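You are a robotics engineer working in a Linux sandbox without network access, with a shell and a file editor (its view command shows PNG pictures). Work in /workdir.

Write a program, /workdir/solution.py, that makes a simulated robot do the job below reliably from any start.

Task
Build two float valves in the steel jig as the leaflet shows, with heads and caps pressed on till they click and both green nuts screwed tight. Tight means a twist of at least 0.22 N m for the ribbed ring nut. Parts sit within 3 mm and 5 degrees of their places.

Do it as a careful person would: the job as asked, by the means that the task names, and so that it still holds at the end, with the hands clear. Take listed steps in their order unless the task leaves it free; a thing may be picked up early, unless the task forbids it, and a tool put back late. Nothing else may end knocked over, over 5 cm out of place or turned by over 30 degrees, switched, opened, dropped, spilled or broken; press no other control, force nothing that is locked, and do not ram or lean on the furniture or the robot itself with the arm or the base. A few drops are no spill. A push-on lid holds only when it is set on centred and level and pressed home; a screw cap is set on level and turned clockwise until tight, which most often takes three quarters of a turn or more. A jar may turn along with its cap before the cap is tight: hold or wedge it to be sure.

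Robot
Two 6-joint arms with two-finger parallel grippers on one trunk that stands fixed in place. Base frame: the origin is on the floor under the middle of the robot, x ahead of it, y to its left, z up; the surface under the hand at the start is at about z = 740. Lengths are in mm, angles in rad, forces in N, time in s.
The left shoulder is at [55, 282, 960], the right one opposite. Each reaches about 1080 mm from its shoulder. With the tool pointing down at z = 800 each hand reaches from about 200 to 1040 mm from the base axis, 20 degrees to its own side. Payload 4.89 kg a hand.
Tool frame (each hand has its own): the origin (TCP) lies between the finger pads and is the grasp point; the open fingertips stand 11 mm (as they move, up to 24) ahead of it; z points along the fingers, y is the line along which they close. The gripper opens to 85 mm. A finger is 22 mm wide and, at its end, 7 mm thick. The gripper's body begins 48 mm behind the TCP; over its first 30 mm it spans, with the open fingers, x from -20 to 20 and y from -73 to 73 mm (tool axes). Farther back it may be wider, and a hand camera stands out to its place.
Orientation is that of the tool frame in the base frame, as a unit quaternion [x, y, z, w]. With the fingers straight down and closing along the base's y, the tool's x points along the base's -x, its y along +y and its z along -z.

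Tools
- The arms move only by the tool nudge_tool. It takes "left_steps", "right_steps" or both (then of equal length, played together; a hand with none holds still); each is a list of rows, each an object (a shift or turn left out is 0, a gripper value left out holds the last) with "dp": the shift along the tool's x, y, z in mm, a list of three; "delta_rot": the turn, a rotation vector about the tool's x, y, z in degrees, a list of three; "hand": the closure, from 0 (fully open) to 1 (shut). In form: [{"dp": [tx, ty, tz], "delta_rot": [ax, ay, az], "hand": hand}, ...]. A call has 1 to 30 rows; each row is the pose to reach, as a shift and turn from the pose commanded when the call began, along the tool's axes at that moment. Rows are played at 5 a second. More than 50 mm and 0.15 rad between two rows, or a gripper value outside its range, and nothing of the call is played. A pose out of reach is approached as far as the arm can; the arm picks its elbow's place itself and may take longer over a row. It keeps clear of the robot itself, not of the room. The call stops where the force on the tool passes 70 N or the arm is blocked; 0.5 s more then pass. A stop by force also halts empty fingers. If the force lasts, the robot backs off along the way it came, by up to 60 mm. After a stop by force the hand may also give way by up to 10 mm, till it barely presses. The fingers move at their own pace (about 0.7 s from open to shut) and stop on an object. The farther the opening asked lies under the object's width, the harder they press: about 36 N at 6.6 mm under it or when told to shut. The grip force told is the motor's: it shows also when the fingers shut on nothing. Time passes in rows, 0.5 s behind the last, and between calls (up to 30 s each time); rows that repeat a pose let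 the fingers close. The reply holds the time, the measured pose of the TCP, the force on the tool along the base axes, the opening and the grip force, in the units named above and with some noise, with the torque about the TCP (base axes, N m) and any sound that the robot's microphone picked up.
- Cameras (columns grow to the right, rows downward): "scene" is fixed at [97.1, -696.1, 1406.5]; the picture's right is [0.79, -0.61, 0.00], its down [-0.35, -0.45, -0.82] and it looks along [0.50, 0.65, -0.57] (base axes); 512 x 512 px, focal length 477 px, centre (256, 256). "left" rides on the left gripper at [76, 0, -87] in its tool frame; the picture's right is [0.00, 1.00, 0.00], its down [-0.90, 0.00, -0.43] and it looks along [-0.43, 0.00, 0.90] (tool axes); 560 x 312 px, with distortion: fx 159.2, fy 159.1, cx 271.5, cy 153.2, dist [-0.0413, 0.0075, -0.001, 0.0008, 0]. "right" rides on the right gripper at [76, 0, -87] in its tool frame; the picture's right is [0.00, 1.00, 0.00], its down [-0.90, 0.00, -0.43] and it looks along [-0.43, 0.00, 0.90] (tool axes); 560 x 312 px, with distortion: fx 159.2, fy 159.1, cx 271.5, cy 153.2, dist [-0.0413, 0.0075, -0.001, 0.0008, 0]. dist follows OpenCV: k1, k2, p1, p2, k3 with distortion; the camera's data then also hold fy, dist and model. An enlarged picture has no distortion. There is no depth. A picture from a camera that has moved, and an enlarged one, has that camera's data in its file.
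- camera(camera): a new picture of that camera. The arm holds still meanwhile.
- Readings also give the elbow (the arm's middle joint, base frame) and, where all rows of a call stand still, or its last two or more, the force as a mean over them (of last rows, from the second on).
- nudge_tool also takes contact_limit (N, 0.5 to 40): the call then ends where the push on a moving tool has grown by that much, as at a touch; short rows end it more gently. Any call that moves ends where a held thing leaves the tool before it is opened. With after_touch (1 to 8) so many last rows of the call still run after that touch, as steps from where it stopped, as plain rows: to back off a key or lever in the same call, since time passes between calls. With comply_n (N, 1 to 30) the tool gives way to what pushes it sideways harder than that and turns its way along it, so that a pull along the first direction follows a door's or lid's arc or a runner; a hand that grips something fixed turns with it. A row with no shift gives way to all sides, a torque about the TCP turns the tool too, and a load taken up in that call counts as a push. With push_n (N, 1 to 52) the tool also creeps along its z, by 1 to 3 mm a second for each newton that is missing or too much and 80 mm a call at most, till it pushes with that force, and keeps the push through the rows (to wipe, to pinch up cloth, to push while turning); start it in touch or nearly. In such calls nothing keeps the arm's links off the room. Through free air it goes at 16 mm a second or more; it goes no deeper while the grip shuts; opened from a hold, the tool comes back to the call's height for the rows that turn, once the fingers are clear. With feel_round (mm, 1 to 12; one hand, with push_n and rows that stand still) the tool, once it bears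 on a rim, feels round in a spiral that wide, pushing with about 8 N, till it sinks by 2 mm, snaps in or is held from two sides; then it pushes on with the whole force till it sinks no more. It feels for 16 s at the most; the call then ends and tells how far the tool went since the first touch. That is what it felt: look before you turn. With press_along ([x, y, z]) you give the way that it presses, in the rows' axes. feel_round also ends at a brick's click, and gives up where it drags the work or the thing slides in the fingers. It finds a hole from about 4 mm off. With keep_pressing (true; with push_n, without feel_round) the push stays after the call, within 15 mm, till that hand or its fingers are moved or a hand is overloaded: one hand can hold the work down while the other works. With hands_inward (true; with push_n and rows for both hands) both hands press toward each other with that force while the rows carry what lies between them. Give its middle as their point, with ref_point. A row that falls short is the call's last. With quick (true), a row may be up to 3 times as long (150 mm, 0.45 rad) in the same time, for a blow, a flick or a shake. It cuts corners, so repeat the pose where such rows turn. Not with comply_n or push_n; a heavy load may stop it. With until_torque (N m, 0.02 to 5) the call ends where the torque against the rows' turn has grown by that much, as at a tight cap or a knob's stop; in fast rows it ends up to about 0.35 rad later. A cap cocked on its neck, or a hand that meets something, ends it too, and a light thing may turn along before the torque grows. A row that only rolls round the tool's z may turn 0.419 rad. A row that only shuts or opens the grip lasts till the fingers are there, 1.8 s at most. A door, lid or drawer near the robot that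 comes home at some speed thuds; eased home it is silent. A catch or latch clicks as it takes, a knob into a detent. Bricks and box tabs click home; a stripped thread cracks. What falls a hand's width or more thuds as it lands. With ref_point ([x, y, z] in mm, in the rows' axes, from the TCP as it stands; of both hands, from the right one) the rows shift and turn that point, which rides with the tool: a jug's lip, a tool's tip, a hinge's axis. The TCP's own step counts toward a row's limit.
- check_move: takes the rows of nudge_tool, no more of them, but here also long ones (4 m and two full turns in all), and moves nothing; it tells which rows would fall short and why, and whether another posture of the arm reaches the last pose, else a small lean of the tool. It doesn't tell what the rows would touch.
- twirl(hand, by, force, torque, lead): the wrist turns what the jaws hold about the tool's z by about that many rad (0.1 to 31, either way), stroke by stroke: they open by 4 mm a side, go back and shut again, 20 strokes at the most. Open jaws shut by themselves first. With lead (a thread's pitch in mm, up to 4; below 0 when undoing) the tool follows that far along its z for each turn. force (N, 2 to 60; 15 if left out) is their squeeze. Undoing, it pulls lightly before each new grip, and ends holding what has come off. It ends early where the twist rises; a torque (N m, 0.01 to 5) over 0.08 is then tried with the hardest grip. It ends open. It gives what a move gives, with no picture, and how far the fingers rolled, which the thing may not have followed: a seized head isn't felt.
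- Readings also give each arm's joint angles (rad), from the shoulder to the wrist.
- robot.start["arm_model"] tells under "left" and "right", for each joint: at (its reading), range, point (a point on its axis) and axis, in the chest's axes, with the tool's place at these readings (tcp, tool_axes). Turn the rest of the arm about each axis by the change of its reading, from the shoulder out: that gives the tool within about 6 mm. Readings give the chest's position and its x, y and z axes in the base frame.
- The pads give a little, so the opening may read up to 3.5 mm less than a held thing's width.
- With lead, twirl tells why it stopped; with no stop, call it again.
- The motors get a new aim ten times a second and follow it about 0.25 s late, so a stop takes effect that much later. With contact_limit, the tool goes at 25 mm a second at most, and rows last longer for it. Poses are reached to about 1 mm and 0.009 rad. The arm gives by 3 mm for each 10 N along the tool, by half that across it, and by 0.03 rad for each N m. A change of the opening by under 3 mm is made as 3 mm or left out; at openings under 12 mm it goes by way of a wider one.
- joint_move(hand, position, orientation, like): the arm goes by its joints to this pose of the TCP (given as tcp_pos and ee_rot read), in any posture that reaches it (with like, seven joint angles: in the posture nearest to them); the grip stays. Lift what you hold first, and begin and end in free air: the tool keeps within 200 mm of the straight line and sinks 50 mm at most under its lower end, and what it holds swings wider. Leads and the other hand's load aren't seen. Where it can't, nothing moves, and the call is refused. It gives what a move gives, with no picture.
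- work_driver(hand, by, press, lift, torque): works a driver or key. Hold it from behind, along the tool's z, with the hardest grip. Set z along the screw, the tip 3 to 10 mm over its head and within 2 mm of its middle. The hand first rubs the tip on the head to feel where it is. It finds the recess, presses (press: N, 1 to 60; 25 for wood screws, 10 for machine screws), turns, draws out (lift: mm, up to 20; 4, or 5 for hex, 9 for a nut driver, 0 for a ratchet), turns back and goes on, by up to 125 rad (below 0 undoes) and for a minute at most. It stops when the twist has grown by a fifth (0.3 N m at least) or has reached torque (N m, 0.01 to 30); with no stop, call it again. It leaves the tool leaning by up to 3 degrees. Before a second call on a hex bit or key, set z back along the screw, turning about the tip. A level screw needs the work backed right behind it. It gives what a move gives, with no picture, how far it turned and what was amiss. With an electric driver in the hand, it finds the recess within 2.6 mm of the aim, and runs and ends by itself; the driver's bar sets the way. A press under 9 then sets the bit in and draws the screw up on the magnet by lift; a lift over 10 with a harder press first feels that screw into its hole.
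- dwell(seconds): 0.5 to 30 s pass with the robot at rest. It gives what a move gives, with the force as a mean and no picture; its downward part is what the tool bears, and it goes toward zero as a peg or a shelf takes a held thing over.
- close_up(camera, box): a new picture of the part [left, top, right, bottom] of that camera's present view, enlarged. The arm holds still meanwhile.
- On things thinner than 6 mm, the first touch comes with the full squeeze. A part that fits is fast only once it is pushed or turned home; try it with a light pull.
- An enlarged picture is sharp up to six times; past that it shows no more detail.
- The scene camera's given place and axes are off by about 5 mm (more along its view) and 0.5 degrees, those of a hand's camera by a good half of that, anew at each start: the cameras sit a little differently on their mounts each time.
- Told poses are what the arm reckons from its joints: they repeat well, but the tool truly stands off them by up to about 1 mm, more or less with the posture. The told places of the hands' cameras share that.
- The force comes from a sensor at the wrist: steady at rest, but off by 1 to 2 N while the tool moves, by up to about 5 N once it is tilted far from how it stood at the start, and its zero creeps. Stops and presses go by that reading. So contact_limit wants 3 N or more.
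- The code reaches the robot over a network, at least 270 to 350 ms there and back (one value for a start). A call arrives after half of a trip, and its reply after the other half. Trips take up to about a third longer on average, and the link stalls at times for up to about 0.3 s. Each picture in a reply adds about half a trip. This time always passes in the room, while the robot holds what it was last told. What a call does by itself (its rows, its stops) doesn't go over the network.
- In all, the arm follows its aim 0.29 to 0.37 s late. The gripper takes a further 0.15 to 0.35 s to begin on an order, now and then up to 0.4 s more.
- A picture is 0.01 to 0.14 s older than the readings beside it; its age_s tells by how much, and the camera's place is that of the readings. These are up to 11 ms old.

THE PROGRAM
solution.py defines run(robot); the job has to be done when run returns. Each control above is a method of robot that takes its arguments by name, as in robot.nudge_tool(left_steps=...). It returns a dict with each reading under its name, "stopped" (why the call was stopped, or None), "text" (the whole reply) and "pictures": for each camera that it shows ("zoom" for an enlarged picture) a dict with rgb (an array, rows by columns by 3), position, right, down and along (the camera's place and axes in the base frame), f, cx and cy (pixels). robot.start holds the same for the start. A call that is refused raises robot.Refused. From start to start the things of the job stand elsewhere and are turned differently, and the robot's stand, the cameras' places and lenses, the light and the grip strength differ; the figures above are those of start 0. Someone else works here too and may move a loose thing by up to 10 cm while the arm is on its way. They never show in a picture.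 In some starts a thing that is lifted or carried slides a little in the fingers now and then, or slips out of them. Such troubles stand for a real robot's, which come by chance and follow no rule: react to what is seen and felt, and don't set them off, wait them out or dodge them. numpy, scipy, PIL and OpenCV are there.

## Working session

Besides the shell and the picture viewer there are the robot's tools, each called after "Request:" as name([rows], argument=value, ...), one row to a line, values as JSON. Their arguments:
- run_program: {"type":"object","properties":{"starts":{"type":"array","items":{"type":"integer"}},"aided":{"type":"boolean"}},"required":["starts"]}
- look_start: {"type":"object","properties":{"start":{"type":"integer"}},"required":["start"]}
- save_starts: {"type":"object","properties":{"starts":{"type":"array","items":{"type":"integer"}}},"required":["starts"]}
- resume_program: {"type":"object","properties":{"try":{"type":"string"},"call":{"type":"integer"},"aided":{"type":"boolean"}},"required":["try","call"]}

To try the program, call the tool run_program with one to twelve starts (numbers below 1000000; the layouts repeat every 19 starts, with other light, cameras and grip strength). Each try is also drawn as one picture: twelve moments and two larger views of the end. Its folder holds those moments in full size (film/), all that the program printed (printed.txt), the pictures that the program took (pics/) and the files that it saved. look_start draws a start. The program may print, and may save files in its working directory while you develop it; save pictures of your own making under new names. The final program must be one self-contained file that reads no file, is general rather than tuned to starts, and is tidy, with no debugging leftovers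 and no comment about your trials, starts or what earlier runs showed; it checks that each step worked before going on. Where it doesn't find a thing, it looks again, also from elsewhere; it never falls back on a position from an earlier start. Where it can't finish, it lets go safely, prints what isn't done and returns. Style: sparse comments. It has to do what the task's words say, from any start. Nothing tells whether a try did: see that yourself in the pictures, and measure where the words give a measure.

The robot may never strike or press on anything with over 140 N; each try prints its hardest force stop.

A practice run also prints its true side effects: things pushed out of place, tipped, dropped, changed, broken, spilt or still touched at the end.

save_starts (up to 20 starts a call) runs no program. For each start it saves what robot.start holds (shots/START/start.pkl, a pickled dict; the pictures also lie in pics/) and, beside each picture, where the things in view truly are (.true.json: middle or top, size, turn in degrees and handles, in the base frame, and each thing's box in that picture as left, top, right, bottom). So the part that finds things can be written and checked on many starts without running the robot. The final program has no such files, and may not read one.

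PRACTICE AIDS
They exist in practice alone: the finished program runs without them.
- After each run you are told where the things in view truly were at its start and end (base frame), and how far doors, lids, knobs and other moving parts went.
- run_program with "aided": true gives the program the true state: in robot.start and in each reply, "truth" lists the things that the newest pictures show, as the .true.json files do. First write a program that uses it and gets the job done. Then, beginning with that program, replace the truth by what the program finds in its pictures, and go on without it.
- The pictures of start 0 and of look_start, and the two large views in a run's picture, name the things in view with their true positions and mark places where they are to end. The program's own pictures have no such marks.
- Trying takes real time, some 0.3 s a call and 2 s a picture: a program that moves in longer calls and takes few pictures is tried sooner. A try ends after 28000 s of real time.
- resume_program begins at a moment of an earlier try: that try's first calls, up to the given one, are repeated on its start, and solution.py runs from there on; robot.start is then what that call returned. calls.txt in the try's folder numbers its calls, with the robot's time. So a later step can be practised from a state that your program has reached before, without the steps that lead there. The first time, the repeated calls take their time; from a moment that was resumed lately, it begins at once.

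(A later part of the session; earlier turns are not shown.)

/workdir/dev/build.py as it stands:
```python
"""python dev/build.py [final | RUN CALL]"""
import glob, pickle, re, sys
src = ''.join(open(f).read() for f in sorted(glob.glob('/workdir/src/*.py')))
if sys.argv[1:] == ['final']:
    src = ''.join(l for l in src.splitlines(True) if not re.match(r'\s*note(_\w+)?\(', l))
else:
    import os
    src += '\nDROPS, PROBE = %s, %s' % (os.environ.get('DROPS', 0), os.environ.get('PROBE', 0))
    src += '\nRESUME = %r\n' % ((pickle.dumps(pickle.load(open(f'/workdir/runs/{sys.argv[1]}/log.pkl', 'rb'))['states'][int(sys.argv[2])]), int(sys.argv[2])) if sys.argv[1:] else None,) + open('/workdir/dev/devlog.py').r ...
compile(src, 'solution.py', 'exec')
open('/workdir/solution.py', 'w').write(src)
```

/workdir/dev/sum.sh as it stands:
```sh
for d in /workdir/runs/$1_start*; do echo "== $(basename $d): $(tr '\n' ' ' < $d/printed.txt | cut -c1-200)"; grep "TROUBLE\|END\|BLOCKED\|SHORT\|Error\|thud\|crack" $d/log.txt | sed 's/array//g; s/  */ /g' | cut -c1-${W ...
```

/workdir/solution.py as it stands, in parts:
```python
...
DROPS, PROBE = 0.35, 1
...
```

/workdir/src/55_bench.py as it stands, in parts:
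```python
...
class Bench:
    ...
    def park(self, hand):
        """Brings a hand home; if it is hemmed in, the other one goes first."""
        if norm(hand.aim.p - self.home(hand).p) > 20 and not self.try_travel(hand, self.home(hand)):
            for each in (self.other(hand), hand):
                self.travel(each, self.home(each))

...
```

Request:
run_program(starts=[107,108,109,110,111,112,113,114,115,116,117,118])

```text
start 107: the program ran to its end; ended at 2013 s after 1282 calls; force stops 0; side effects: none; picture: runs/049_start107/film.png
truly, at the start (base frame, mm): riser tube middle [681.0, 321.0, 831.0], turned 127.0 degrees; height collar middle [630.0, 240.0, 758.0], turned -90.0 degrees; float guard middle [718.0, 238.0, 764.0], turned -90.0 degrees; ring float middle [755.0, 106.0, 769.0], turned 157.0 degrees; inlet filter middle [570.0, 150.0, 768.0], turned 129.0 degrees; rubber diaphragm middle [495.0, 337.0, 752.0], turned -120.0 degrees; pilot insert middle [545.0, 266.0, 759.0], turned -90.0 degrees; riser tube middle [747.0, -173.0, 825.0], turned -148.0 degrees; height collar middle [630.0, -310.0, 758.0], turned -90.0 degrees; float guard middle [736.0, -301.0, 764.0], turned -176.0 degrees; ring float middle [738.0, -422.0, 771.0], turned 38.0 degrees; inlet filter middle [575.0, -479.0, 748.0], turned 17.0 degrees; rubber diaphragm middle [543.0, -186.0, 752.0], turned -176.0 degrees; pilot insert middle [545.0, -284.0, 759.0], turned -90.0 degrees; spout head middle [630.0, 156.0, 772.0], turned -90.0 degrees; ribbed ring nut middle [497.0, 165.0, 754.0], turned -66.0 degrees
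truly, at the end (base frame, mm): riser tube middle [610.0, 20.0, 842.0], turned 146.0 degrees; height collar middle [610.0, 20.0, 818.0], turned -131.0 degrees; float guard middle [609.0, 20.0, 848.0], turned -97.0 degrees; ring float middle [610.0, 20.0, 859.0], turned 151.0 degrees; inlet filter middle [610.0, 20.0, 917.0], turned 106.0 degrees; rubber diaphragm middle [609.0, 19.0, 959.0], turned -130.0 degrees; pilot insert middle [609.0, 18.0, 970.0], turned -81.0 degrees; riser tube middle [610.0, -100.0, 842.0], turned -149.0 degrees; height collar middle [610.0, -100.0, 818.0], turned -60.0 degrees; float guard middle [611.0, -100.0, 848.0], turned -176.0 degrees; ring float middle [611.0, -100.0, 859.0], turned 37.0 degrees; rubber diaphragm middle [610.0, -100.0, 959.0], turned 104.0 degrees; pilot insert middle [610.0, -100.0, 969.0], turned -90.0 degrees; spout head middle [609.0, 13.0, 935.0], turned -96.0 degrees; ribbed ring nut middle [609.0, 19.0, 960.0], turned -88.0 degrees; dust cap middle [609.0, 18.0, 979.0], turned -86.0 degrees
The left valve has all its parts.
The right valve has all its parts.

start 108: the program ran to its end; ended at 1990 s after 1306 calls; force stops 0; side effects: none; picture: runs/049_start108/film.png
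truly, at the start (base frame, mm): riser tube middle [806.0, 358.0, 831.0], turned -142.0 degrees; height collar middle [696.0, 260.0, 758.0], turned 84.0 degrees; float guard middle [864.0, 235.0, 764.0], turned 162.0 degrees; ring float middle [821.0, 96.0, 769.0], turned 72.0 degrees; inlet filter middle [791.0, 224.0, 768.0], turned -6.0 degrees; rubber diaphragm middle [583.0, 292.0, 747.0], turned 111.0 degrees; pilot insert middle [645.0, 266.0, 759.0], turned -90.0 degrees; riser tube middle [824.0, -192.0, 831.0], turned 48.0 degrees; height collar middle [740.0, -292.0, 758.0], turned -175.0 degrees; float guard middle [842.0, -304.0, 764.0], turned -122.0 degrees; ring float middle [806.0, -407.0, 771.0], turned 10.0 degrees; inlet filter middle [602.0, -274.0, 768.0], turned -5.0 degrees; rubber diaphragm middle [627.0, -213.0, 759.0], turned -89.0 degrees; pilot insert middle [653.0, -274.0, 759.0], turned -25.0 degrees; spout head middle [730.0, 156.0, 772.0], turned -90.0 degrees; ribbed ring nut middle [705.0, 335.0, 754.0], turned 131.0 degrees
truly, at the end (base frame, mm): riser tube middle [710.0, 20.0, 842.0], turned -93.0 degrees; height collar middle [710.0, 20.0, 818.0], turned 89.0 degrees; float guard middle [710.0, 20.0, 848.0], turned 158.0 degrees; ring float middle [710.0, 20.0, 859.0], turned 72.0 degrees; inlet filter middle [710.0, 19.0, 917.0], turned -9.0 degrees; rubber diaphragm middle [710.0, 20.0, 959.0], turned 107.0 degrees; pilot insert middle [710.0, 19.0, 970.0], turned -95.0 degrees; riser tube middle [710.0, -101.0, 842.0], turned -90.0 degrees; height collar middle [711.0, -101.0, 818.0], turned -170.0 degrees; float guard middle [711.0, -101.0, 848.0], turned -125.0 degrees; ring float middle [710.0, -101.0, 859.0],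 turned 10.0 degrees; inlet filter middle [710.0, -101.0, 917.0], turned -5.0 degrees; rubber diaphragm middle [711.0, -100.0, 959.0], turned -95.0 degrees; pilot insert middle [710.0, -101.0, 970.0], turned -28.0 degrees; spout head middle [710.0, 13.0, 935.0], turned -92.0 degrees; ribbed ring nut middle [710.0, 19.0, 960.0], turned 116.0 degrees
The left valve has all its parts.
The right valve has all its parts.

start 109: the program ran to its end; ended at 2132 s after 1351 calls; force stops 0; side effects: none; picture: runs/049_start109/film.png
truly, at the start (base frame, mm): riser tube middle [747.0, 357.0, 831.0], turned -88.0 degrees; height collar middle [659.0, 193.0, 758.0], turned -99.0 degrees; float guard middle [745.0, 266.0, 764.0], turned 95.0 degrees; ring float middle [742.0, 173.0, 771.0], turned 54.0 degrees; inlet filter middle [524.0, 115.0, 768.0], turned -97.0 degrees; rubber diaphragm middle [569.0, 362.0, 753.0], turned -114.0 degrees; pilot insert middle [553.0, 268.0, 759.0], turned -87.0 degrees; riser tube middle [718.0, -227.0, 833.0], turned -90.0 degrees; height collar middle [630.0, -310.0, 758.0], turned -90.0 degrees; float guard middle [718.0, -312.0, 764.0], turned -90.0 degrees; ring float middle [711.0, -384.0, 771.0], turned -2.0 degrees; inlet filter middle [740.0, -183.0, 762.0], turned -179.0 degrees; rubber diaphragm middle [545.0, -222.0, 759.0], turned -90.0 degrees; pilot insert middle [572.0, -306.0, 759.0], turned 34.0 degrees; spout head middle [646.0, 133.0, 763.0], turned 178.0 degrees; ribbed ring nut middle [630.0, 346.0, 754.0], turned 97.0 degrees
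truly, at the end (base frame, mm): riser tube middle [610.0, 20.0, 842.0], turned -88.0 degrees; height collar middle [611.0, 20.0, 818.0], turned -145.0 degrees; float guard middle [610.0, 20.0, 848.0], turned 49.0 degrees; ring float middle [610.0, 21.0, 859.0], turned 54.0 degrees; inlet filter middle [611.0, 20.0, 917.0], turned -96.0 degrees; rubber diaphragm middle [610.0, 18.0, 959.0], turned -141.0 degrees; pilot insert middle [610.0, 18.0, 969.0], turned -86.0 degrees; riser tube middle [611.0, -100.0, 842.0], turned -91.0 degrees; height collar middle [611.0, -100.0, 818.0], turned -3.0 degrees; float guard middle [611.0, -100.0, 848.0], turned -130.0 degrees; ring float middle [611.0, -100.0, 859.0], turned -4.0 degrees; inlet filter middle [611.0, -100.0, 917.0], turned 157.0 degrees; rubber diaphragm middle [609.0, -100.0, 959.0], turned -94.0 degrees; pilot insert middle [610.0, -100.0, 970.0], turned 31.0 degrees; spout head middle [610.0, 13.0, 935.0], turned -92.0 degrees; ribbed ring nut middle [610.0, 19.0, 960.0], turned 82.0 degrees
The left valve has all its parts.
The right valve has all its parts.

start 110: the program ran to its end; ended at 1935 s after 1261 calls; force stops 0; side effects: none; picture: runs/049_start110/film.png
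truly, at the start (base frame, mm): riser tube middle [718.0, 273.0, 833.0], turned -90.0 degrees; height collar middle [628.0, 211.0, 758.0], turned 166.0 degrees; float guard middle [754.0, 191.0, 764.0], turned 126.0 degrees; ring float middle [718.0, 100.0, 771.0], turned -90.0 degrees; inlet filter middle [586.0, 86.0, 768.0], turned 36.0 degrees; rubber diaphragm middle [564.0, 313.0, 753.0], turned -118.0 degrees; pilot insert middle [571.0, 239.0, 759.0], turned 178.0 degrees; riser tube middle [719.0, -269.0, 833.0], turned -88.0 degrees; height collar middle [634.0, -355.0, 758.0], turned -88.0 degrees; float guard middle [523.0, -487.0, 764.0], turned 27.0 degrees; ring float middle [777.0, -439.0, 769.0], turned 59.0 degrees; inlet filter middle [492.0, -295.0, 762.0], turned 52.0 degrees; rubber diaphragm middle [546.0, -270.0, 759.0], turned -88.0 degrees; pilot insert middle [548.0, -332.0, 759.0], turned -88.0 degrees; spout head middle [647.0, 85.0, 765.0], turned 174.0 degrees; ribbed ring nut middle [630.0, 270.0, 754.0], turned -90.0 degrees
truly, at the end (base frame, mm): riser tube middle [610.0, -30.0, 842.0], turned -94.0 degrees; height collar middle [610.0, -30.0, 818.0], turned 116.0 degrees; float guard middle [610.0, -30.0, 848.0], turned 124.0 degrees; ring float middle [610.0, -30.0, 859.0], turned -92.0 degrees; inlet filter middle [610.0, -30.0, 917.0], turned 34.0 degrees; rubber diaphragm middle [610.0, -31.0, 959.0], turned -116.0 degrees; pilot insert middle [610.0, -31.0, 970.0], turned 172.0 degrees; riser tube middle [610.0, -150.0, 842.0], turned -92.0 degrees; height collar middle [611.0, -150.0, 818.0], turned -63.0 degrees; float guard middle [611.0, -150.0, 848.0], turned 15.0 degrees; ring float middle [611.0, -150.0, 859.0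], turned 55.0 degrees; inlet filter middle [610.0, -150.0, 917.0], turned 48.0 degrees; rubber diaphragm middle [610.0, -151.0, 959.0], turned -96.0 degrees; pilot insert middle [610.0, -151.0, 970.0], turned -93.0 degrees; spout head middle [610.0, -157.0, 935.0], turned -95.0 degrees; ribbed ring nut middle [610.0, -31.0, 960.0], turned -106.0 degrees
The left valve has all its parts.
The right valve has all its parts.

start 111: the program ran to its end; ended at 1615 s after 1173 calls; force stops 0; side effects: none; picture: runs/049_start111/film.png
truly, at the start (base frame, mm): riser tube middle [803.0, 290.0, 831.0], turned 53.0 degrees; height collar middle [696.0, 160.0, 758.0], turned 90.0 degrees; float guard middle [723.0, 223.0, 764.0], turned 83.0 degrees; ring float middle [803.0, 88.0, 771.0], turned 2.0 degrees; inlet filter middle [594.0, 70.0, 768.0], turned 120.0 degrees; rubber diaphragm middle [509.0, 148.0, 747.0], turned 63.0 degrees; pilot insert middle [644.0, 213.0, 759.0], turned -102.0 degrees; riser tube middle [611.0, -476.0, 831.0], turned 131.0 degrees; height collar middle [680.0, -360.0, 758.0], turned -90.0 degrees; float guard middle [782.0, -350.0, 764.0], turned 32.0 degrees; ring float middle [796.0, -455.0, 771.0], turned 137.0 degrees; inlet filter middle [518.0, -308.0, 748.0], turned -112.0 degrees; rubber diaphragm middle [544.0, -462.0, 751.0], turned -104.0 degrees; pilot insert middle [595.0, -334.0, 759.0], turned -90.0 degrees; spout head middle [665.0, 78.0, 763.0], turned 140.0 degrees; ribbed ring nut middle [685.0, 312.0, 754.0], turned 40.0 degrees
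truly, at the end (base frame, mm): riser tube middle [660.0, -30.0, 842.0], turned 87.0 degrees; height collar middle [661.0, -30.0, 818.0], turned 80.0 degrees; float guard middle [661.0, -30.0, 848.0], turned 83.0 degrees; ring float middle [660.0, -30.0, 859.0], turned 4.0 degrees; inlet filter middle [659.0, -30.0, 917.0], turned 32.0 degrees; rubber diaphragm middle [660.0, -30.0, 961.0], turned 64.0 degrees; pilot insert middle [644.0, 213.0, 759.0], turned -102.0 degrees; riser tube middle [660.0, -150.0, 842.0], turned 148.0 degrees; height collar middle [660.0, -150.0, 818.0], turned -55.0 degrees; float guard middle [660.0, -150.0, 848.0], turned 45.0 degrees; ring float middle [661.0, -149.0, 859.0], turned 134.0 degrees; inlet filter middle [660.0, -150.0, 917.0], turned 111.0 degrees; rubber diaphragm middle [660.0, -149.0, 959.0], turned -47.0 degrees; pilot insert middle [595.0, -334.0, 759.0], turned -90.0 degrees; spout head middle [660.0, -157.0, 935.0], turned -90.0 degrees; ribbed ring nut middle [685.0, 312.0, 754.0], turned 40.0 degrees
The job isn't done: there is no way to grip the diaphragm.
The left valve isn't done: it lacks the diaphragm; it lacks the insert; it lacks the nut; it lacks the cap.
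The right valve isn't done: it lacks the insert; it lacks the nut; it lacks the cap.

start 112: the program ran to its end; ended at 2189 s after 1388 calls; force stops 0; side effects: none; picture: runs/049_start112/film.png
truly, at the start (base frame, mm): riser tube middle [798.0, 543.0, 757.0], turned -178.0 degrees; height collar middle [691.0, 263.0, 758.0], turned -100.0 degrees; float guard middle [800.0, 310.0, 764.0], turned -53.0 degrees; ring float middle [778.0, 169.0, 771.0], turned -142.0 degrees; inlet filter middle [618.0, 175.0, 768.0], turned -101.0 degrees; rubber diaphragm middle [577.0, 412.0, 753.0], turned 59.0 degrees; pilot insert middle [668.0, 320.0, 759.0], turned 80.0 degrees; riser tube middle [813.0, -91.0, 757.0], turned -173.0 degrees; height collar middle [680.0, -260.0, 758.0], turned -90.0 degrees; float guard middle [797.0, -253.0, 764.0], turned -86.0 degrees; ring float middle [822.0, -371.0, 769.0], turned -42.0 degrees; inlet filter middle [615.0, -133.0, 762.0], turned -73.0 degrees; rubber diaphragm middle [618.0, -388.0, 753.0], turned 167.0 degrees; pilot insert middle [595.0, -234.0, 759.0], turned -90.0 degrees; spout head middle [692.0, 190.0, 765.0], turned 51.0 degrees; ribbed ring nut middle [670.0, 409.0, 754.0], turned 71.0 degrees
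truly, at the end (base frame, mm): riser tube middle [660.0, -50.0, 842.0], turned 28.0 degrees; height collar middle [661.0, 70.0, 818.0], turned -148.0 degrees; float guard middle [660.0, 70.0, 848.0], turned -50.0 degrees; ring float middle [661.0, 70.0, 859.0], turned -149.0 degrees; inlet filter middle [661.0, 70.0, 917.0], turned -66.0 degrees; rubber diaphragm middle [660.0, 69.0, 959.0], turned 78.0 degrees; pilot insert middle [661.0, 69.0, 970.0], turned 75.0 degrees; riser tube middle [660.0, 70.0, 842.0], turned 149.0 degrees; height collar middle [660.0, -50.0, 818.0], turned -60.0 degrees; float guard middle [660.0, -50.0, 848.0], turned -84.0 degrees; ring float middle [660.0, -50.0, 859.0], turned -46.0 degrees; inlet filter middle [661.0, -50.0, 917.0], turned -88.0 degrees; rubber diaphragm middle [660.0, -50.0, 959.0], turned -101.0 degrees; pilot insert middle [659.0, -50.0, 970.0], turned -90.0 degrees; spout head middle [660.0, 63.0, 935.0], turned -92.0 degrees; ribbed ring nut middle [661.0, 69.0, 960.0], turned 53.0 degrees
The left valve has all its parts.
The right valve has all its parts.

start 113: the program ran to its end; ended at 2347 s after 1523 calls; force stops 0; side effects: none; picture: runs/049_start113/film.png
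truly, at the start (base frame, mm): riser tube middle [787.0, 449.0, 757.0], turned 8.0 degrees; height collar middle [680.0, 190.0, 758.0], turned -90.0 degrees; float guard middle [816.0, 201.0, 763.0], turned -68.0 degrees; ring float middle [761.0, 113.0, 771.0], turned -162.0 degrees; inlet filter middle [729.0, 244.0, 768.0], turned 174.0 degrees; rubber diaphragm middle [512.0, 254.0, 747.0], turned -6.0 degrees; pilot insert middle [595.0, 216.0, 759.0], turned -90.0 degrees; riser tube middle [778.0, -276.0, 833.0], turned -89.0 degrees; height collar middle [691.0, -360.0, 758.0], turned -89.0 degrees; float guard middle [779.0, -361.0, 764.0], turned -89.0 degrees; ring float middle [800.0, -503.0, 769.0], turned 31.0 degrees; inlet filter middle [803.0, -425.0, 768.0], turned -153.0 degrees; rubber diaphragm middle [605.0, -273.0, 759.0], turned -89.0 degrees; pilot insert middle [606.0, -335.0, 759.0], turned -89.0 degrees; spout head middle [680.0, 106.0, 772.0], turned -90.0 degrees; ribbed ring nut middle [648.0, 284.0, 754.0], turned 135.0 degrees
truly, at the end (base frame, mm): riser tube middle [660.0, -150.0, 842.0], turned -94.0 degrees; height collar middle [660.0, -30.0, 818.0], turned -124.0 degrees; float guard middle [659.0, -30.0, 848.0], turned -68.0 degrees; ring float middle [660.0, -30.0, 859.0], turned -168.0 degrees; inlet filter middle [660.0, -30.0, 917.0], turned 171.0 degrees; rubber diaphragm middle [660.0, -30.0, 959.0], turned -8.0 degrees; pilot insert middle [660.0, -31.0, 969.0], turned -93.0 degrees; riser tube middle [660.0, -30.0, 842.0], turned -148.0 degrees; height collar middle [660.0, -150.0, 818.0], turned 136.0 degrees; float guard middle [660.0, -149.0, 848.0], turned -87.0 degrees; ring float middle [660.0, -150.0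, 859.0], turned 32.0 degrees; inlet filter middle [659.0, -150.0, 917.0], turned -155.0 degrees; rubber diaphragm middle [660.0, -150.0, 959.0], turned -92.0 degrees; pilot insert middle [660.0, -150.0, 970.0], turned -91.0 degrees; spout head middle [660.0, -37.0, 935.0], turned -92.0 degrees; ribbed ring nut middle [660.0, -30.0, 960.0], turned -17.0 degrees
The left valve has all its parts.
The right valve has all its parts.

start 114: the program ran to its end; ended at 1886 s after 1294 calls; force stops 0; side effects: none; picture: runs/049_start114/film.png
truly, at the start (base frame, mm): riser tube middle [718.0, 323.0, 833.0], turned -90.0 degrees; height collar middle [610.0, 253.0, 758.0], turned -67.0 degrees; float guard middle [718.0, 238.0, 764.0], turned -90.0 degrees; ring float middle [718.0, 150.0, 771.0], turned -90.0 degrees; inlet filter middle [507.0, 111.0, 768.0], turned 148.0 degrees; rubber diaphragm middle [561.0, 351.0, 753.0], turned -36.0 degrees; pilot insert middle [545.0, 266.0, 759.0], turned -90.0 degrees; riser tube middle [747.0, -243.0, 831.0], turned -41.0 degrees; height collar middle [648.0, -301.0, 758.0], turned -89.0 degrees; float guard middle [718.0, -312.0, 764.0], turned -90.0 degrees; ring float middle [750.0, -385.0, 771.0], turned 115.0 degrees; inlet filter middle [503.0, -280.0, 768.0], turned 92.0 degrees; rubber diaphragm middle [497.0, -219.0, 753.0], turned -171.0 degrees; pilot insert middle [545.0, -284.0, 759.0], turned -90.0 degrees; spout head middle [630.0, 156.0, 772.0], turned -90.0 degrees; ribbed ring nut middle [630.0, 320.0, 754.0], turned -90.0 degrees
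truly, at the end (base frame, mm): riser tube middle [610.0, 21.0, 842.0], turned -91.0 degrees; height collar middle [610.0, 21.0, 818.0], turned -82.0 degrees; float guard middle [610.0, 20.0, 848.0], turned -89.0 degrees; ring float middle [610.0, 20.0, 859.0], turned -92.0 degrees; inlet filter middle [610.0, 20.0, 917.0], turned 147.0 degrees; rubber diaphragm middle [610.0, 20.0, 959.0], turned -90.0 degrees; pilot insert middle [610.0, 20.0, 970.0], turned -95.0 degrees; riser tube middle [610.0, -100.0, 842.0], turned -34.0 degrees; height collar middle [610.0, -99.0, 818.0], turned -23.0 degrees; float guard middle [610.0, -100.0, 848.0], turned -85.0 degrees; ring float middle [610.0, -100.0, 859.0], turned 112.0 degrees; inlet filter middle [610.0, -100.0, 917.0], turned -48.0 degrees; rubber diaphragm middle [609.0, -100.0, 959.0], turned -171.0 degrees; pilot insert middle [608.0, -100.0, 970.0], turned -94.0 degrees; spout head middle [610.0, 13.0, 935.0], turned -92.0 degrees; ribbed ring nut middle [610.0, 20.0, 960.0], turned -105.0 degrees
The left valve has all its parts.
The right valve has all its parts.

start 115: the program ran to its end; ended at 2307 s after 1557 calls; force stops 0; side effects: none; picture: runs/049_start115/film.png
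truly, at the start (base frame, mm): riser tube middle [767.0, 437.0, 757.0], turned -179.0 degrees; height collar middle [646.0, 179.0, 758.0], turned 97.0 degrees; float guard middle [768.0, 188.0, 764.0], turned -90.0 degrees; ring float middle [766.0, 67.0, 771.0], turned -52.0 degrees; inlet filter middle [632.0, 64.0, 768.0], turned -7.0 degrees; rubber diaphragm middle [604.0, 355.0, 747.0], turned 160.0 degrees; pilot insert middle [595.0, 216.0, 759.0], turned -90.0 degrees; riser tube middle [778.0, -243.0, 831.0], turned 75.0 degrees; height collar middle [679.0, -355.0, 758.0], turned -92.0 degrees; float guard middle [796.0, -338.0, 764.0], turned 6.0 degrees; ring float middle [790.0, -472.0, 771.0], turned 101.0 degrees; inlet filter middle [669.0, -525.0, 748.0], turned 1.0 degrees; rubber diaphragm middle [607.0, -270.0, 759.0], turned -149.0 degrees; pilot insert middle [620.0, -329.0, 759.0], turned 75.0 degrees; spout head middle [680.0, 106.0, 772.0], turned -90.0 degrees; ribbed ring nut middle [656.0, 284.0, 754.0], turned 132.0 degrees
truly, at the end (base frame, mm): riser tube middle [660.0, -30.0, 842.0], turned 87.0 degrees; height collar middle [660.0, -30.0, 818.0], turned 100.0 degrees; float guard middle [660.0, -30.0, 848.0], turned -90.0 degrees; ring float middle [659.0, -30.0, 859.0], turned -56.0 degrees; inlet filter middle [660.0, -30.0, 917.0], turned 9.0 degrees; rubber diaphragm middle [661.0, -31.0, 959.0], turned 164.0 degrees; pilot insert middle [661.0, -31.0, 969.0], turned -76.0 degrees; riser tube middle [660.0, -150.0, 842.0], turned 91.0 degrees; height collar middle [660.0, -149.0, 818.0], turned -98.0 degrees; float guard middle [660.0, -149.0, 848.0], turned 12.0 degrees; ring float middle [661.0, -150.0, 859.0],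 turned 91.0 degrees; inlet filter middle [660.0, -150.0, 917.0], turned 86.0 degrees; rubber diaphragm middle [659.0, -150.0, 959.0], turned -141.0 degrees; pilot insert middle [659.0, -150.0, 970.0], turned 71.0 degrees; spout head middle [660.0, -37.0, 935.0], turned -91.0 degrees; ribbed ring nut middle [661.0, -31.0, 960.0], turned 111.0 degrees
The left valve has all its parts.
The right valve has all its parts.

start 116: the program ran to its end; ended at 2267 s after 1481 calls; force stops 0; side effects: none; picture: runs/049_start116/film.png
truly, at the start (base frame, mm): riser tube middle [891.0, 341.0, 757.0], turned 89.0 degrees; height collar middle [656.0, 221.0, 758.0], turned 166.0 degrees; float guard middle [718.0, 238.0, 764.0], turned -90.0 degrees; ring float middle [718.0, 150.0, 771.0], turned -90.0 degrees; inlet filter middle [571.0, 158.0, 768.0], turned -22.0 degrees; rubber diaphragm middle [520.0, 343.0, 753.0], turned 101.0 degrees; pilot insert middle [545.0, 266.0, 759.0], turned -90.0 degrees; riser tube middle [750.0, -242.0, 831.0], turned 19.0 degrees; height collar middle [603.0, -314.0, 758.0], turned 19.0 degrees; float guard middle [718.0, -312.0, 764.0], turned -90.0 degrees; ring float middle [735.0, -422.0, 771.0], turned 162.0 degrees; inlet filter middle [461.0, -335.0, 748.0], turned 109.0 degrees; rubber diaphragm middle [489.0, -224.0, 751.0], turned 89.0 degrees; pilot insert middle [577.0, -392.0, 759.0], turned -1.0 degrees; spout head middle [642.0, 361.0, 762.0], turned 116.0 degrees; ribbed ring nut middle [508.0, 103.0, 752.0], turned -178.0 degrees
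truly, at the end (base frame, mm): riser tube middle [610.0, 20.0, 842.0], turned 87.0 degrees; height collar middle [610.0, 21.0, 818.0], turned 165.0 degrees; float guard middle [610.0, 20.0, 848.0], turned -94.0 degrees; ring float middle [611.0, 21.0, 859.0], turned -92.0 degrees; inlet filter middle [610.0, 21.0, 917.0], turned -47.0 degrees; rubber diaphragm middle [609.0, 20.0, 959.0], turned 32.0 degrees; pilot insert middle [609.0, 20.0, 970.0], turned -91.0 degrees; riser tube middle [610.0, -99.0, 842.0], turned 31.0 degrees; height collar middle [611.0, -100.0, 818.0], turned 35.0 degrees; float guard middle [610.0, -99.0, 848.0], turned -88.0 degrees; ring float middle [610.0, -100.0, 859.0], turned 168.0 degrees; inlet filter middle [611.0, -100.0, 917.0], turned -41.0 degrees; rubber diaphragm middle [609.0, -100.0, 959.0], turned 83.0 degrees; pilot insert middle [609.0, -100.0, 969.0], turned -5.0 degrees; spout head middle [610.0, -107.0, 935.0], turned -94.0 degrees; ribbed ring nut middle [609.0, 20.0, 960.0], turned 91.0 degrees
The left valve has all its parts.
The right valve has all its parts.

start 117: the program ran to its end; ended at 2253 s after 1489 calls; force stops 0; side effects: none; picture: runs/049_start117/film.png
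truly, at the start (base frame, mm): riser tube middle [718.0, 323.0, 833.0], turned -90.0 degrees; height collar middle [630.0, 240.0, 758.0], turned -90.0 degrees; float guard middle [718.0, 238.0, 764.0], turned -90.0 degrees; ring float middle [739.0, 154.0, 771.0], turned 83.0 degrees; inlet filter middle [543.0, 115.0, 768.0], turned -116.0 degrees; rubber diaphragm middle [468.0, 307.0, 747.0], turned 93.0 degrees; pilot insert middle [545.0, 266.0, 759.0], turned -90.0 degrees; riser tube middle [817.0, -219.0, 809.0], turned 88.0 degrees; height collar middle [630.0, -310.0, 758.0], turned -90.0 degrees; float guard middle [751.0, -305.0, 764.0], turned -111.0 degrees; ring float middle [718.0, -400.0, 771.0], turned -90.0 degrees; inlet filter middle [531.0, -431.0, 768.0], turned 162.0 degrees; rubber diaphragm middle [531.0, -200.0, 756.0], turned 90.0 degrees; pilot insert middle [545.0, -284.0, 759.0], turned -90.0 degrees; spout head middle [619.0, 108.0, 762.0], turned -99.0 degrees; ribbed ring nut middle [649.0, 345.0, 754.0], turned 166.0 degrees
truly, at the end (base frame, mm): riser tube middle [610.0, 20.0, 842.0], turned -94.0 degrees; height collar middle [609.0, 20.0, 818.0], turned -84.0 degrees; float guard middle [611.0, 21.0, 848.0], turned -85.0 degrees; ring float middle [610.0, 19.0, 859.0], turned 78.0 degrees; inlet filter middle [610.0, 20.0, 917.0], turned 155.0 degrees; rubber diaphragm middle [609.0, 21.0, 959.0], turned 94.0 degrees; pilot insert middle [608.0, 20.0, 970.0], turned -92.0 degrees; riser tube middle [610.0, -100.0, 842.0], turned 146.0 degrees; height collar middle [611.0, -100.0, 818.0], turned -126.0 degrees; float guard middle [610.0, -101.0, 848.0], turned -110.0 degrees; ring float middle [610.0, -100.0, 859.0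], turned -89.0 degrees; inlet filter middle [611.0, -100.0, 917.0], turned 106.0 degrees; rubber diaphragm middle [610.0, -101.0, 959.0], turned 141.0 degrees; pilot insert middle [611.0, -101.0, 969.0], turned -85.0 degrees; spout head middle [609.0, 13.0, 935.0], turned -94.0 degrees; ribbed ring nut middle [609.0, 20.0, 960.0], turned 127.0 degrees
The left valve has all its parts.
The right valve has all its parts.

start 118: the program ran to its end; ended at 1446 s after 1037 calls; force stops 0; side effects: none; picture: runs/049_start118/film.png
truly, at the start (base frame, mm): riser tube middle [801.0, 319.0, 831.0], turned -23.0 degrees; height collar middle [680.0, 240.0, 758.0], turned -90.0 degrees; float guard middle [821.0, 228.0, 762.0], turned -148.0 degrees; ring float middle [806.0, 132.0, 771.0], turned 145.0 degrees; inlet filter middle [729.0, 132.0, 768.0], turned 1.0 degrees; rubber diaphragm middle [547.0, 333.0, 752.0], turned -78.0 degrees; pilot insert middle [595.0, 266.0, 759.0], turned -90.0 degrees; riser tube middle [801.0, -260.0, 831.0], turned -72.0 degrees; height collar middle [669.0, -334.0, 758.0], turned -173.0 degrees; float guard middle [752.0, -330.0, 764.0], turned 1.0 degrees; ring float middle [828.0, -349.0, 768.0], turned -85.0 degrees; inlet filter middle [540.0, -469.0, 748.0], turned 147.0 degrees; rubber diaphragm middle [595.0, -222.0, 759.0], turned -90.0 degrees; pilot insert middle [595.0, -284.0, 759.0], turned -90.0 degrees; spout head middle [680.0, 156.0, 772.0], turned -90.0 degrees; ribbed ring nut middle [680.0, 320.0, 754.0], turned -90.0 degrees
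truly, at the end (base frame, mm): riser tube middle [660.0, 20.0, 842.0], turned 27.0 degrees; height collar middle [660.0, 20.0, 818.0], turned -127.0 degrees; float guard middle [660.0, 21.0, 848.0], turned -150.0 degrees; ring float middle [660.0, 20.0, 859.0], turned 144.0 degrees; inlet filter middle [659.0, -99.0, 917.0], turned -139.0 degrees; rubber diaphragm middle [660.0, 21.0, 961.0], turned -77.0 degrees; pilot insert middle [595.0, 266.0, 759.0], turned -90.0 degrees; riser tube middle [660.0, -100.0, 842.0], turned -31.0 degrees; height collar middle [659.0, -100.0, 818.0], turned -118.0 degrees; float guard middle [659.0, -100.0, 848.0], turned 8.0 degrees; ring float middle [659.0, -99.0, 859.0], turned -83.0 degrees; inlet filter middle [659.0, 20.0, 917.0], turned -154.0 degrees; rubber diaphragm middle [659.0, -100.0, 959.0], turned -91.0 degrees; pilot insert middle [595.0, -284.0, 759.0], turned -90.0 degrees; spout head middle [660.0, 14.0, 937.0], turned -90.0 degrees; ribbed ring nut middle [680.0, 320.0, 754.0], turned -90.0 degrees
The job isn't done: there is no way to grip the diaphragm.
The left valve isn't done: it lacks the diaphragm; it lacks the insert; it lacks the nut; it lacks the cap.
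The right valve isn't done: it lacks the insert; it lacks the nut; it lacks the cap.
```

```bash
cd /workdir && python dev/build.py
grep -h PROBE runs/049_start*/log.txt | cut -d' ' -f4- | cut -c1-170; for d in runs/049_start*; do echo "== $(basename $d)"; grep "TROUBLE\|BLOCKED\|Error\|crack\|TEST DROP" $d/log.txt | grep -v "slipped from" | sed 's/array//g; s/  */ /g; s/TROUBLE //; s/TEST DROP \([a-z]*\).*/DROP \1/; s/ [0-9]*s\]/]/' | awk '{k=$2$3$4$5$6$7$8; if(k!=p) printf "%s; ", $0; p=k} END{print ""}'; done
```

```text
left 0.05 0.6:0.12 1.0:0.36 1.3:0.46 2.1:0.34 2.9:0.35 3.6:0.46 4.1:0.44 4.8:0.51 5.5:0.51 6.2:0.47 7.0:0.43 7.7:0.42 8.3:0.50 9.1:0.51 9.6:0.53
right 0.00 0.5:0.18 0.9:0.43 1.5:0.33 2.1:0.44 2.6:0.49 3.6:0.49 4.0:0.53 4.8:0.42 5.4:0.54 6.1:0.53 6.8:0.59
left -0.07 0.2:0.24 0.8:0.29 1.1:0.55 1.9:0.55 2.4:0.53 3.1:0.53 3.9:0.56 4.6:0.59
right 0.05 0.3:0.13 0.8:0.20 1.4:0.37 2.2:0.44 2.9:0.45 3.6:0.46 4.1:0.49 4.8:0.51 5.4:0.52 6.1:0.49 6.7:0.51 7.6:0.50 8.3:0.48 8.9:0.50 9.5:0.50
left -0.04 0.3:0.24 0.8:0.39 1.3:0.47 1.7:0.53 2.5:0.55 3.2:0.51 3.9:0.47 4.7:0.61
right 0.04 0.2:0.15 0.8:0.37 1.1:0.41 1.6:0.31 2.4:0.44 3.2:0.48 3.9:0.49 4.5:0.50 5.0:0.54 5.7:0.52 6.3:0.52 7.0:0.54 7.9:0.49 8.7:0.45 9.3:0.48
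left -0.08 0.3:0.15 0.7:0.28 1.3:0.46 2.1:0.56 2.7:0.60
right 0.01 0.3:0.19 0.8:0.34 1.1:0.28 1.9:0.42 2.9:0.39 3.2:0.50 4.1:0.49 4.8:0.49 5.4:0.52 6.1:0.52 6.8:0.51 7.3:0.54 7.9:0.52 8.7:0.49 9.4:0.50
left 0.05 0.2:0.03 0.8:0.19 1.3:0.24 1.9:0.36 2.6:0.41 3.3:0.54 3.9:0.62
right -0.03 0.5:0.22 1.0:0.29 1.6:0.41 1.9:0.39 2.9:0.38 3.6:0.42 4.0:0.59
left -0.06 0.5:0.31 0.8:0.36 1.5:0.45 2.3:0.47 2.7:0.54 3.6:0.61
right -0.05 0.2:0.17 0.8:0.33 1.0:0.38 1.8:0.48 2.6:0.49 3.3:0.51 3.9:0.55 4.5:0.59
left 0.05 0.2:0.13 0.9:0.28 1.4:0.42 2.1:0.38 2.9:0.46 3.6:0.34 4.0:0.41 4.7:0.52 5.4:0.57 6.0:0.50 6.8:0.51 7.6:0.58 7.9:0.59
right 0.05 0.7:0.34 1.0:0.37 1.5:0.43 2.3:0.41 3.0:0.45 3.7:0.46 4.4:0.45 4.9:0.49 5.7:0.49 6.3:0.47 6.9:0.48 7.5:0.51 8.4:0.57 8.9:0.52 9.9:0.56
left 0.17 0.5:0.22 0.8:0.26 1.4:0.48 1.9:0.41 2.3:0.46 3.1:0.64
right 0.08 0.2:-0.02 0.8:0.17 1.1:0.32 2.1:0.42 2.5:0.21 3.3:0.34 4.0:0.50 4.7:0.30 5.3:0.45 5.8:0.47 6.4:0.55 7.5:0.63
left 0.04 0.2:0.15 0.7:0.19 1.3:0.36 2.1:0.39 2.5:0.45 3.3:0.43 3.9:0.42 4.6:0.46 5.2:0.51 5.8:0.46 6.4:0.52 7.5:0.50 7.9:0.53 8.6:0.55 9.1:0.55
right 0.06 0.2:0.08 0.7:0.40 1.3:0.38 1.9:0.40 2.4:0.43 3.2:0.44 3.9:0.41 4.7:0.44 5.3:0.48 6.0:0.49 6.7:0.53 7.2:0.53 8.0:0.50 8.6:0.54 9.5:0.54
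left 0.14 0.7:0.03 0.9:0.26 1.4:0.34 1.9:0.31 2.5:0.46 3.3:0.47 3.9:0.41 4.7:0.46 5.3:0.49 6.1:0.44 6.8:0.46 7.3:0.46 8.5:0.49 9.2:0.43 9.7:0.43
right 0.01 0.3:0.28 0.7:0.41 1.5:0.42 1.9:0.43 2.9:0.48 3.4:0.38 4.1:0.48 4.7:0.53 5.3:0.55 6.0:0.57 6.9:0.61
== 049_start107
[803] DROP insert; [921] DROP nut; [1062] DROP cap; 
== 049_start108
[124] DROP tube; [286] DROP collar; [1079] DROP cap; 
== 049_start109
[202] DROP collar; [345] DROP guard; [676] DROP head; [944] DROP insert; 
== 049_start110
[361] DROP float; [573] DROP head; [785] DROP diaphragm; 
== 049_start111
[225] DROP collar; [645] DROP head; [897] DROP diaphragm; [1002] the diaphragm doesn't sit right on the left valve; [1011] there is no way to grip the diaphragm; [1090] the diaphragm doesn't sit right on the left valve; [1099] there is no way to grip the diaphragm; 
== 049_start112
[346] DROP guard; [464] DROP float; [832] DROP diaphragm; [1136] DROP cap; 
== 049_start113
[124] DROP tube; [293] DROP collar; [512] DROP float; [730] DROP head; 
== 049_start114
[215] DROP collar; [504] DROP filter; [1081] DROP cap; 
== 049_start115
[127] DROP tube; [285] DROP collar; [362] the collar has gone from between the fingers; [519] DROP float; [876] DROP head; [1045] DROP diaphragm; [1162] DROP insert; 
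== 049_start116
[123] DROP tube; [360] DROP guard; [688] DROP head; [927] DROP diaphragm; [1117] the nut has gone from its place; [1153] DROP nut; 
== 049_start117
[210] the tube doesn't sit right on the right valve; [285] DROP collar; [607] DROP filter; [1007] DROP insert; [1129] DROP nut; [1264] the cap has gone from its place; 
== 049_start118
[484] DROP filter; [882] the diaphragm doesn't sit right on the left valve; [891] there is no way to grip the diaphragm; 
```

```bash
cd /workdir && for s in 111 118; do echo "=== $s"; grep "off centre\|set on filter\|set on head\|inspect filter [lr]\|inspect head [lr]\|rock\|press\|snap\|TROUBLE\|DROP\|true up" runs/049_start$s/log.txt | sed 's/array//g; s/  */ /g' | awk '/set on filter/{f=1} f' | awk '/press|rock/{n++; last=$0; next} {if(n) print "   ...", n, last; n=0; print}' | cut -c1-130 | head -48; done
```

```text
=== 111
[527 722s] set on filter left bottom [659.1 -29.6 896.5] seat 895 drop -1.0 [-0.1 -0.2 5.9]
[529 724s] off centre [ 98.8 -40.4] 0.53 0.66
[532 728s] off centre [ 3. -37.] 0.5 0.62
[535 732s] off centre [ 7.8 -6.7] 0.5 0.62
[543 740s] inspect filter left [-0.6 -0. 0.1] 0.76 free [ 0. -0.2 0.6] 1.32 0.82
[543 740s] off centre [-66.2 -6.7] 0.53 0.77
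[606 834s] set on filter right bottom [ 658.9 -147.7 895.4] seat 895 drop -1.0 [ 0.6 -0.1 2.3]
[608 835s] off centre [38.6 80.9] 0.5 0.6
[611 839s] off centre [58.6 -4.5] 0.54 0.55
[614 843s] off centre [-19.4 0. ] 0.53 0.56
[622 852s] inspect filter right [-0. -0.3 0.1] 0.76 free [0. 0. 0.4] 0.58 0.78
[622 852s] off centre [-33.9 -12. ] 0.48 0.76
[645 886s] TEST DROP head [ 688.6 -318.9 931.8] [ 694.9 -241. 932.9]
[645 886s] TROUBLE the head slipped from the fingers
[718 989s] set on head left bottom [659.5 -29.7 914.3] seat 909 drop -2.0 [ 0.1 0.4 -0.9]
   ... 15 [733 1009s] press 22.5 [659.6 -30.1 970.7] [ 0.3 2.3 34.6]
[734 1011s] reply left [660. -29.8 970.3] F [ 0.8 2.6 37.9] open 40.8 snap
   ... 1 [734 1011s] press 24.0 [660. -29.8 970.3] [ 0.8 2.6 37.9]
[743 1020s] inspect head left [1.1 0.2 0. ] 0.51 free [-0.1 -0. 0.6] 4.02 0.69
[749 1025s] inspect head left [1.1 0.1 0.1] 0.52 free [-0.3 -0. 0.9] 3.89 0.68
[827 1182s] set on head right bottom [ 658.9 -149.1 914.6] seat 909 drop -2.0 [ 0.1 -0.8 0.1]
   ... 8 [835 1193s] press 12.0 [ 659.5 -148.4 973.7] [-1. 0.2 18.8]
[836 1194s] reply left [ 659.9 -148.5 969.6] F [-0.4 0.2 15.4] open 40.5 snap
   ... 1 [836 1194s] press 13.5 [ 659.9 -148.5 969.6] [-0.4 0.2 15.4]
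[845 1204s] inspect head right [ 0. -0.2 -0.1] 0.68 free [ 0.2 -0.1 -0.8] 0.94 0.7
[851 1212s] true up left -1.0 lean 2.67 [1.8 1. ]
[868 1244s] true up left -0.46 lean 0.42 [0.3 0.2]
[876 1258s] true up right 0.33 lean 0.7 [-0.2 0.5]
[897 1295s] TEST DROP diaphragm [ 603.4 -310.6 1000.5] [ 645.6 -236. 983.8]
[897 1295s] TROUBLE the diaphragm slipped from the fingers
[1002 1424s] TROUBLE the diaphragm doesn't sit right on the left valve
[1011 1434s] TROUBLE there is no way to grip the diaphragm
[1035 1460s] TROUBLE there is no way to grip the diaphragm
[1090 1521s] TROUBLE the diaphragm doesn't sit right on the left valve
[1099 1531s] TROUBLE there is no way to grip the diaphragm
[1123 1558s] TROUBLE there is no way to grip the diaphragm
[1147 1584s] TROUBLE there is no way to grip the diaphragm
[1171 1610s] TROUBLE there is no way to grip the diaphragm
=== 118
[554 801s] set on filter right bottom [660.7 -98.7 894.8] seat 895 drop -2.0 [-0.2 0.5 4. ]
[556 803s] off centre [15.3 27.3] 0.44 0.58
[559 807s] off centre [-54.7 18.4] 0.46 0.66
[562 811s] off centre [ 52.4 -19.6] 0.41 0.63
[565 815s] off centre [-34.3 17.2] 0.48 0.64
[573 825s] inspect filter right [-0.3 0.3 0.1] 0.74 free [-0.1 -0.1 0.6] 0.58 0.79
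[573 825s] off centre [-55.5 33.9] 0.5 0.75
[630 911s] set on filter left bottom [660.5 21.5 894. ] seat 895 drop -2.0 [ 0.6 -1. 2.5]
[632 912s] off centre [ 5.1 39.5] 0.52 0.63
[635 916s] off centre [28.5 35.3] 0.54 0.65
[638 921s] off centre [-43. -3.] 0.56 0.66
[641 925s] off centre [-21.1 7.8] 0.56 0.62
[649 934s] inspect filter left [-0.3 -0.2 0.1] 0.73 free [ 0.1 -0.2 0.4] 1.09 0.77
[649 934s] off centre [-48.6 -10.3] 0.51 0.75
[685 988s] set on head right bottom [660.5 -98.4 914.1] seat 909 drop -2.0 [-0.7 0.5 0.2]
   ... 8 [693 999s] press 12.0 [661.2 -99.3 973.7] [-2.4 -0.6 20.3]
[694 1001s] reply right [660.9 -99.3 969.6] F [-1.5 -0.5 14.6] open 40.7 snap
   ... 1 [694 1001s] press 13.5 [660.9 -99.3 969.6] [-1.5 -0.5 14.6]
[703 1011s] inspect head right [-0. -0.3 -0.1] 0.58 free [ 0.1 0.1 -1. ] 1.85 0.67
[735 1056s] set on head left bottom [660.9 20.6 917. ] seat 909 drop -2.0 [ 0.7 -1.2 -0.6]
   ... 16 [751 1079s] press 24.0 [661.2 20.8 970.4] [ 0.9 1.7 32.3]
[752 1080s] reply left [661.3 20.6 970.3] F [ 1.5 2.2 34.5] open 41.2 snap
   ... 1 [752 1080s] press 25.5 [661.3 20.6 970.3] [ 1.5 2.2 34.5]
[761 1091s] inspect head left [ 1. -0. 0.] 0.48 free [-0.2 -0. 0.8] 4.13 0.68
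[767 1096s] inspect head left [ 1.2 -0.1 0.1] 0.51 free [-0.4 0. 1. ] 3.98 0.68
[773 1105s] true up left -0.47 lean 3.6 [ 2.6 -0.9]
[787 1129s] true up left -0.3 lean 0.83 [0.5 0.4]
[795 1144s] true up right -0.2 lean 0.49 [ 0.3 -0.3]
[882 1262s] TROUBLE the diaphragm doesn't sit right on the left valve
[891 1274s] TROUBLE there is no way to grip the diaphragm
[915 1302s] TROUBLE there is no way to grip the diaphragm
[939 1330s] TROUBLE there is no way to grip the diaphragm
[963 1358s] TROUBLE there is no way to grip the diaphragm
[987 1386s] TROUBLE there is no way to grip the diaphragm
[1011 1413s] TROUBLE there is no way to grip the diaphragm
[1035 1442s] TROUBLE there is no way to grip the diaphragm
```

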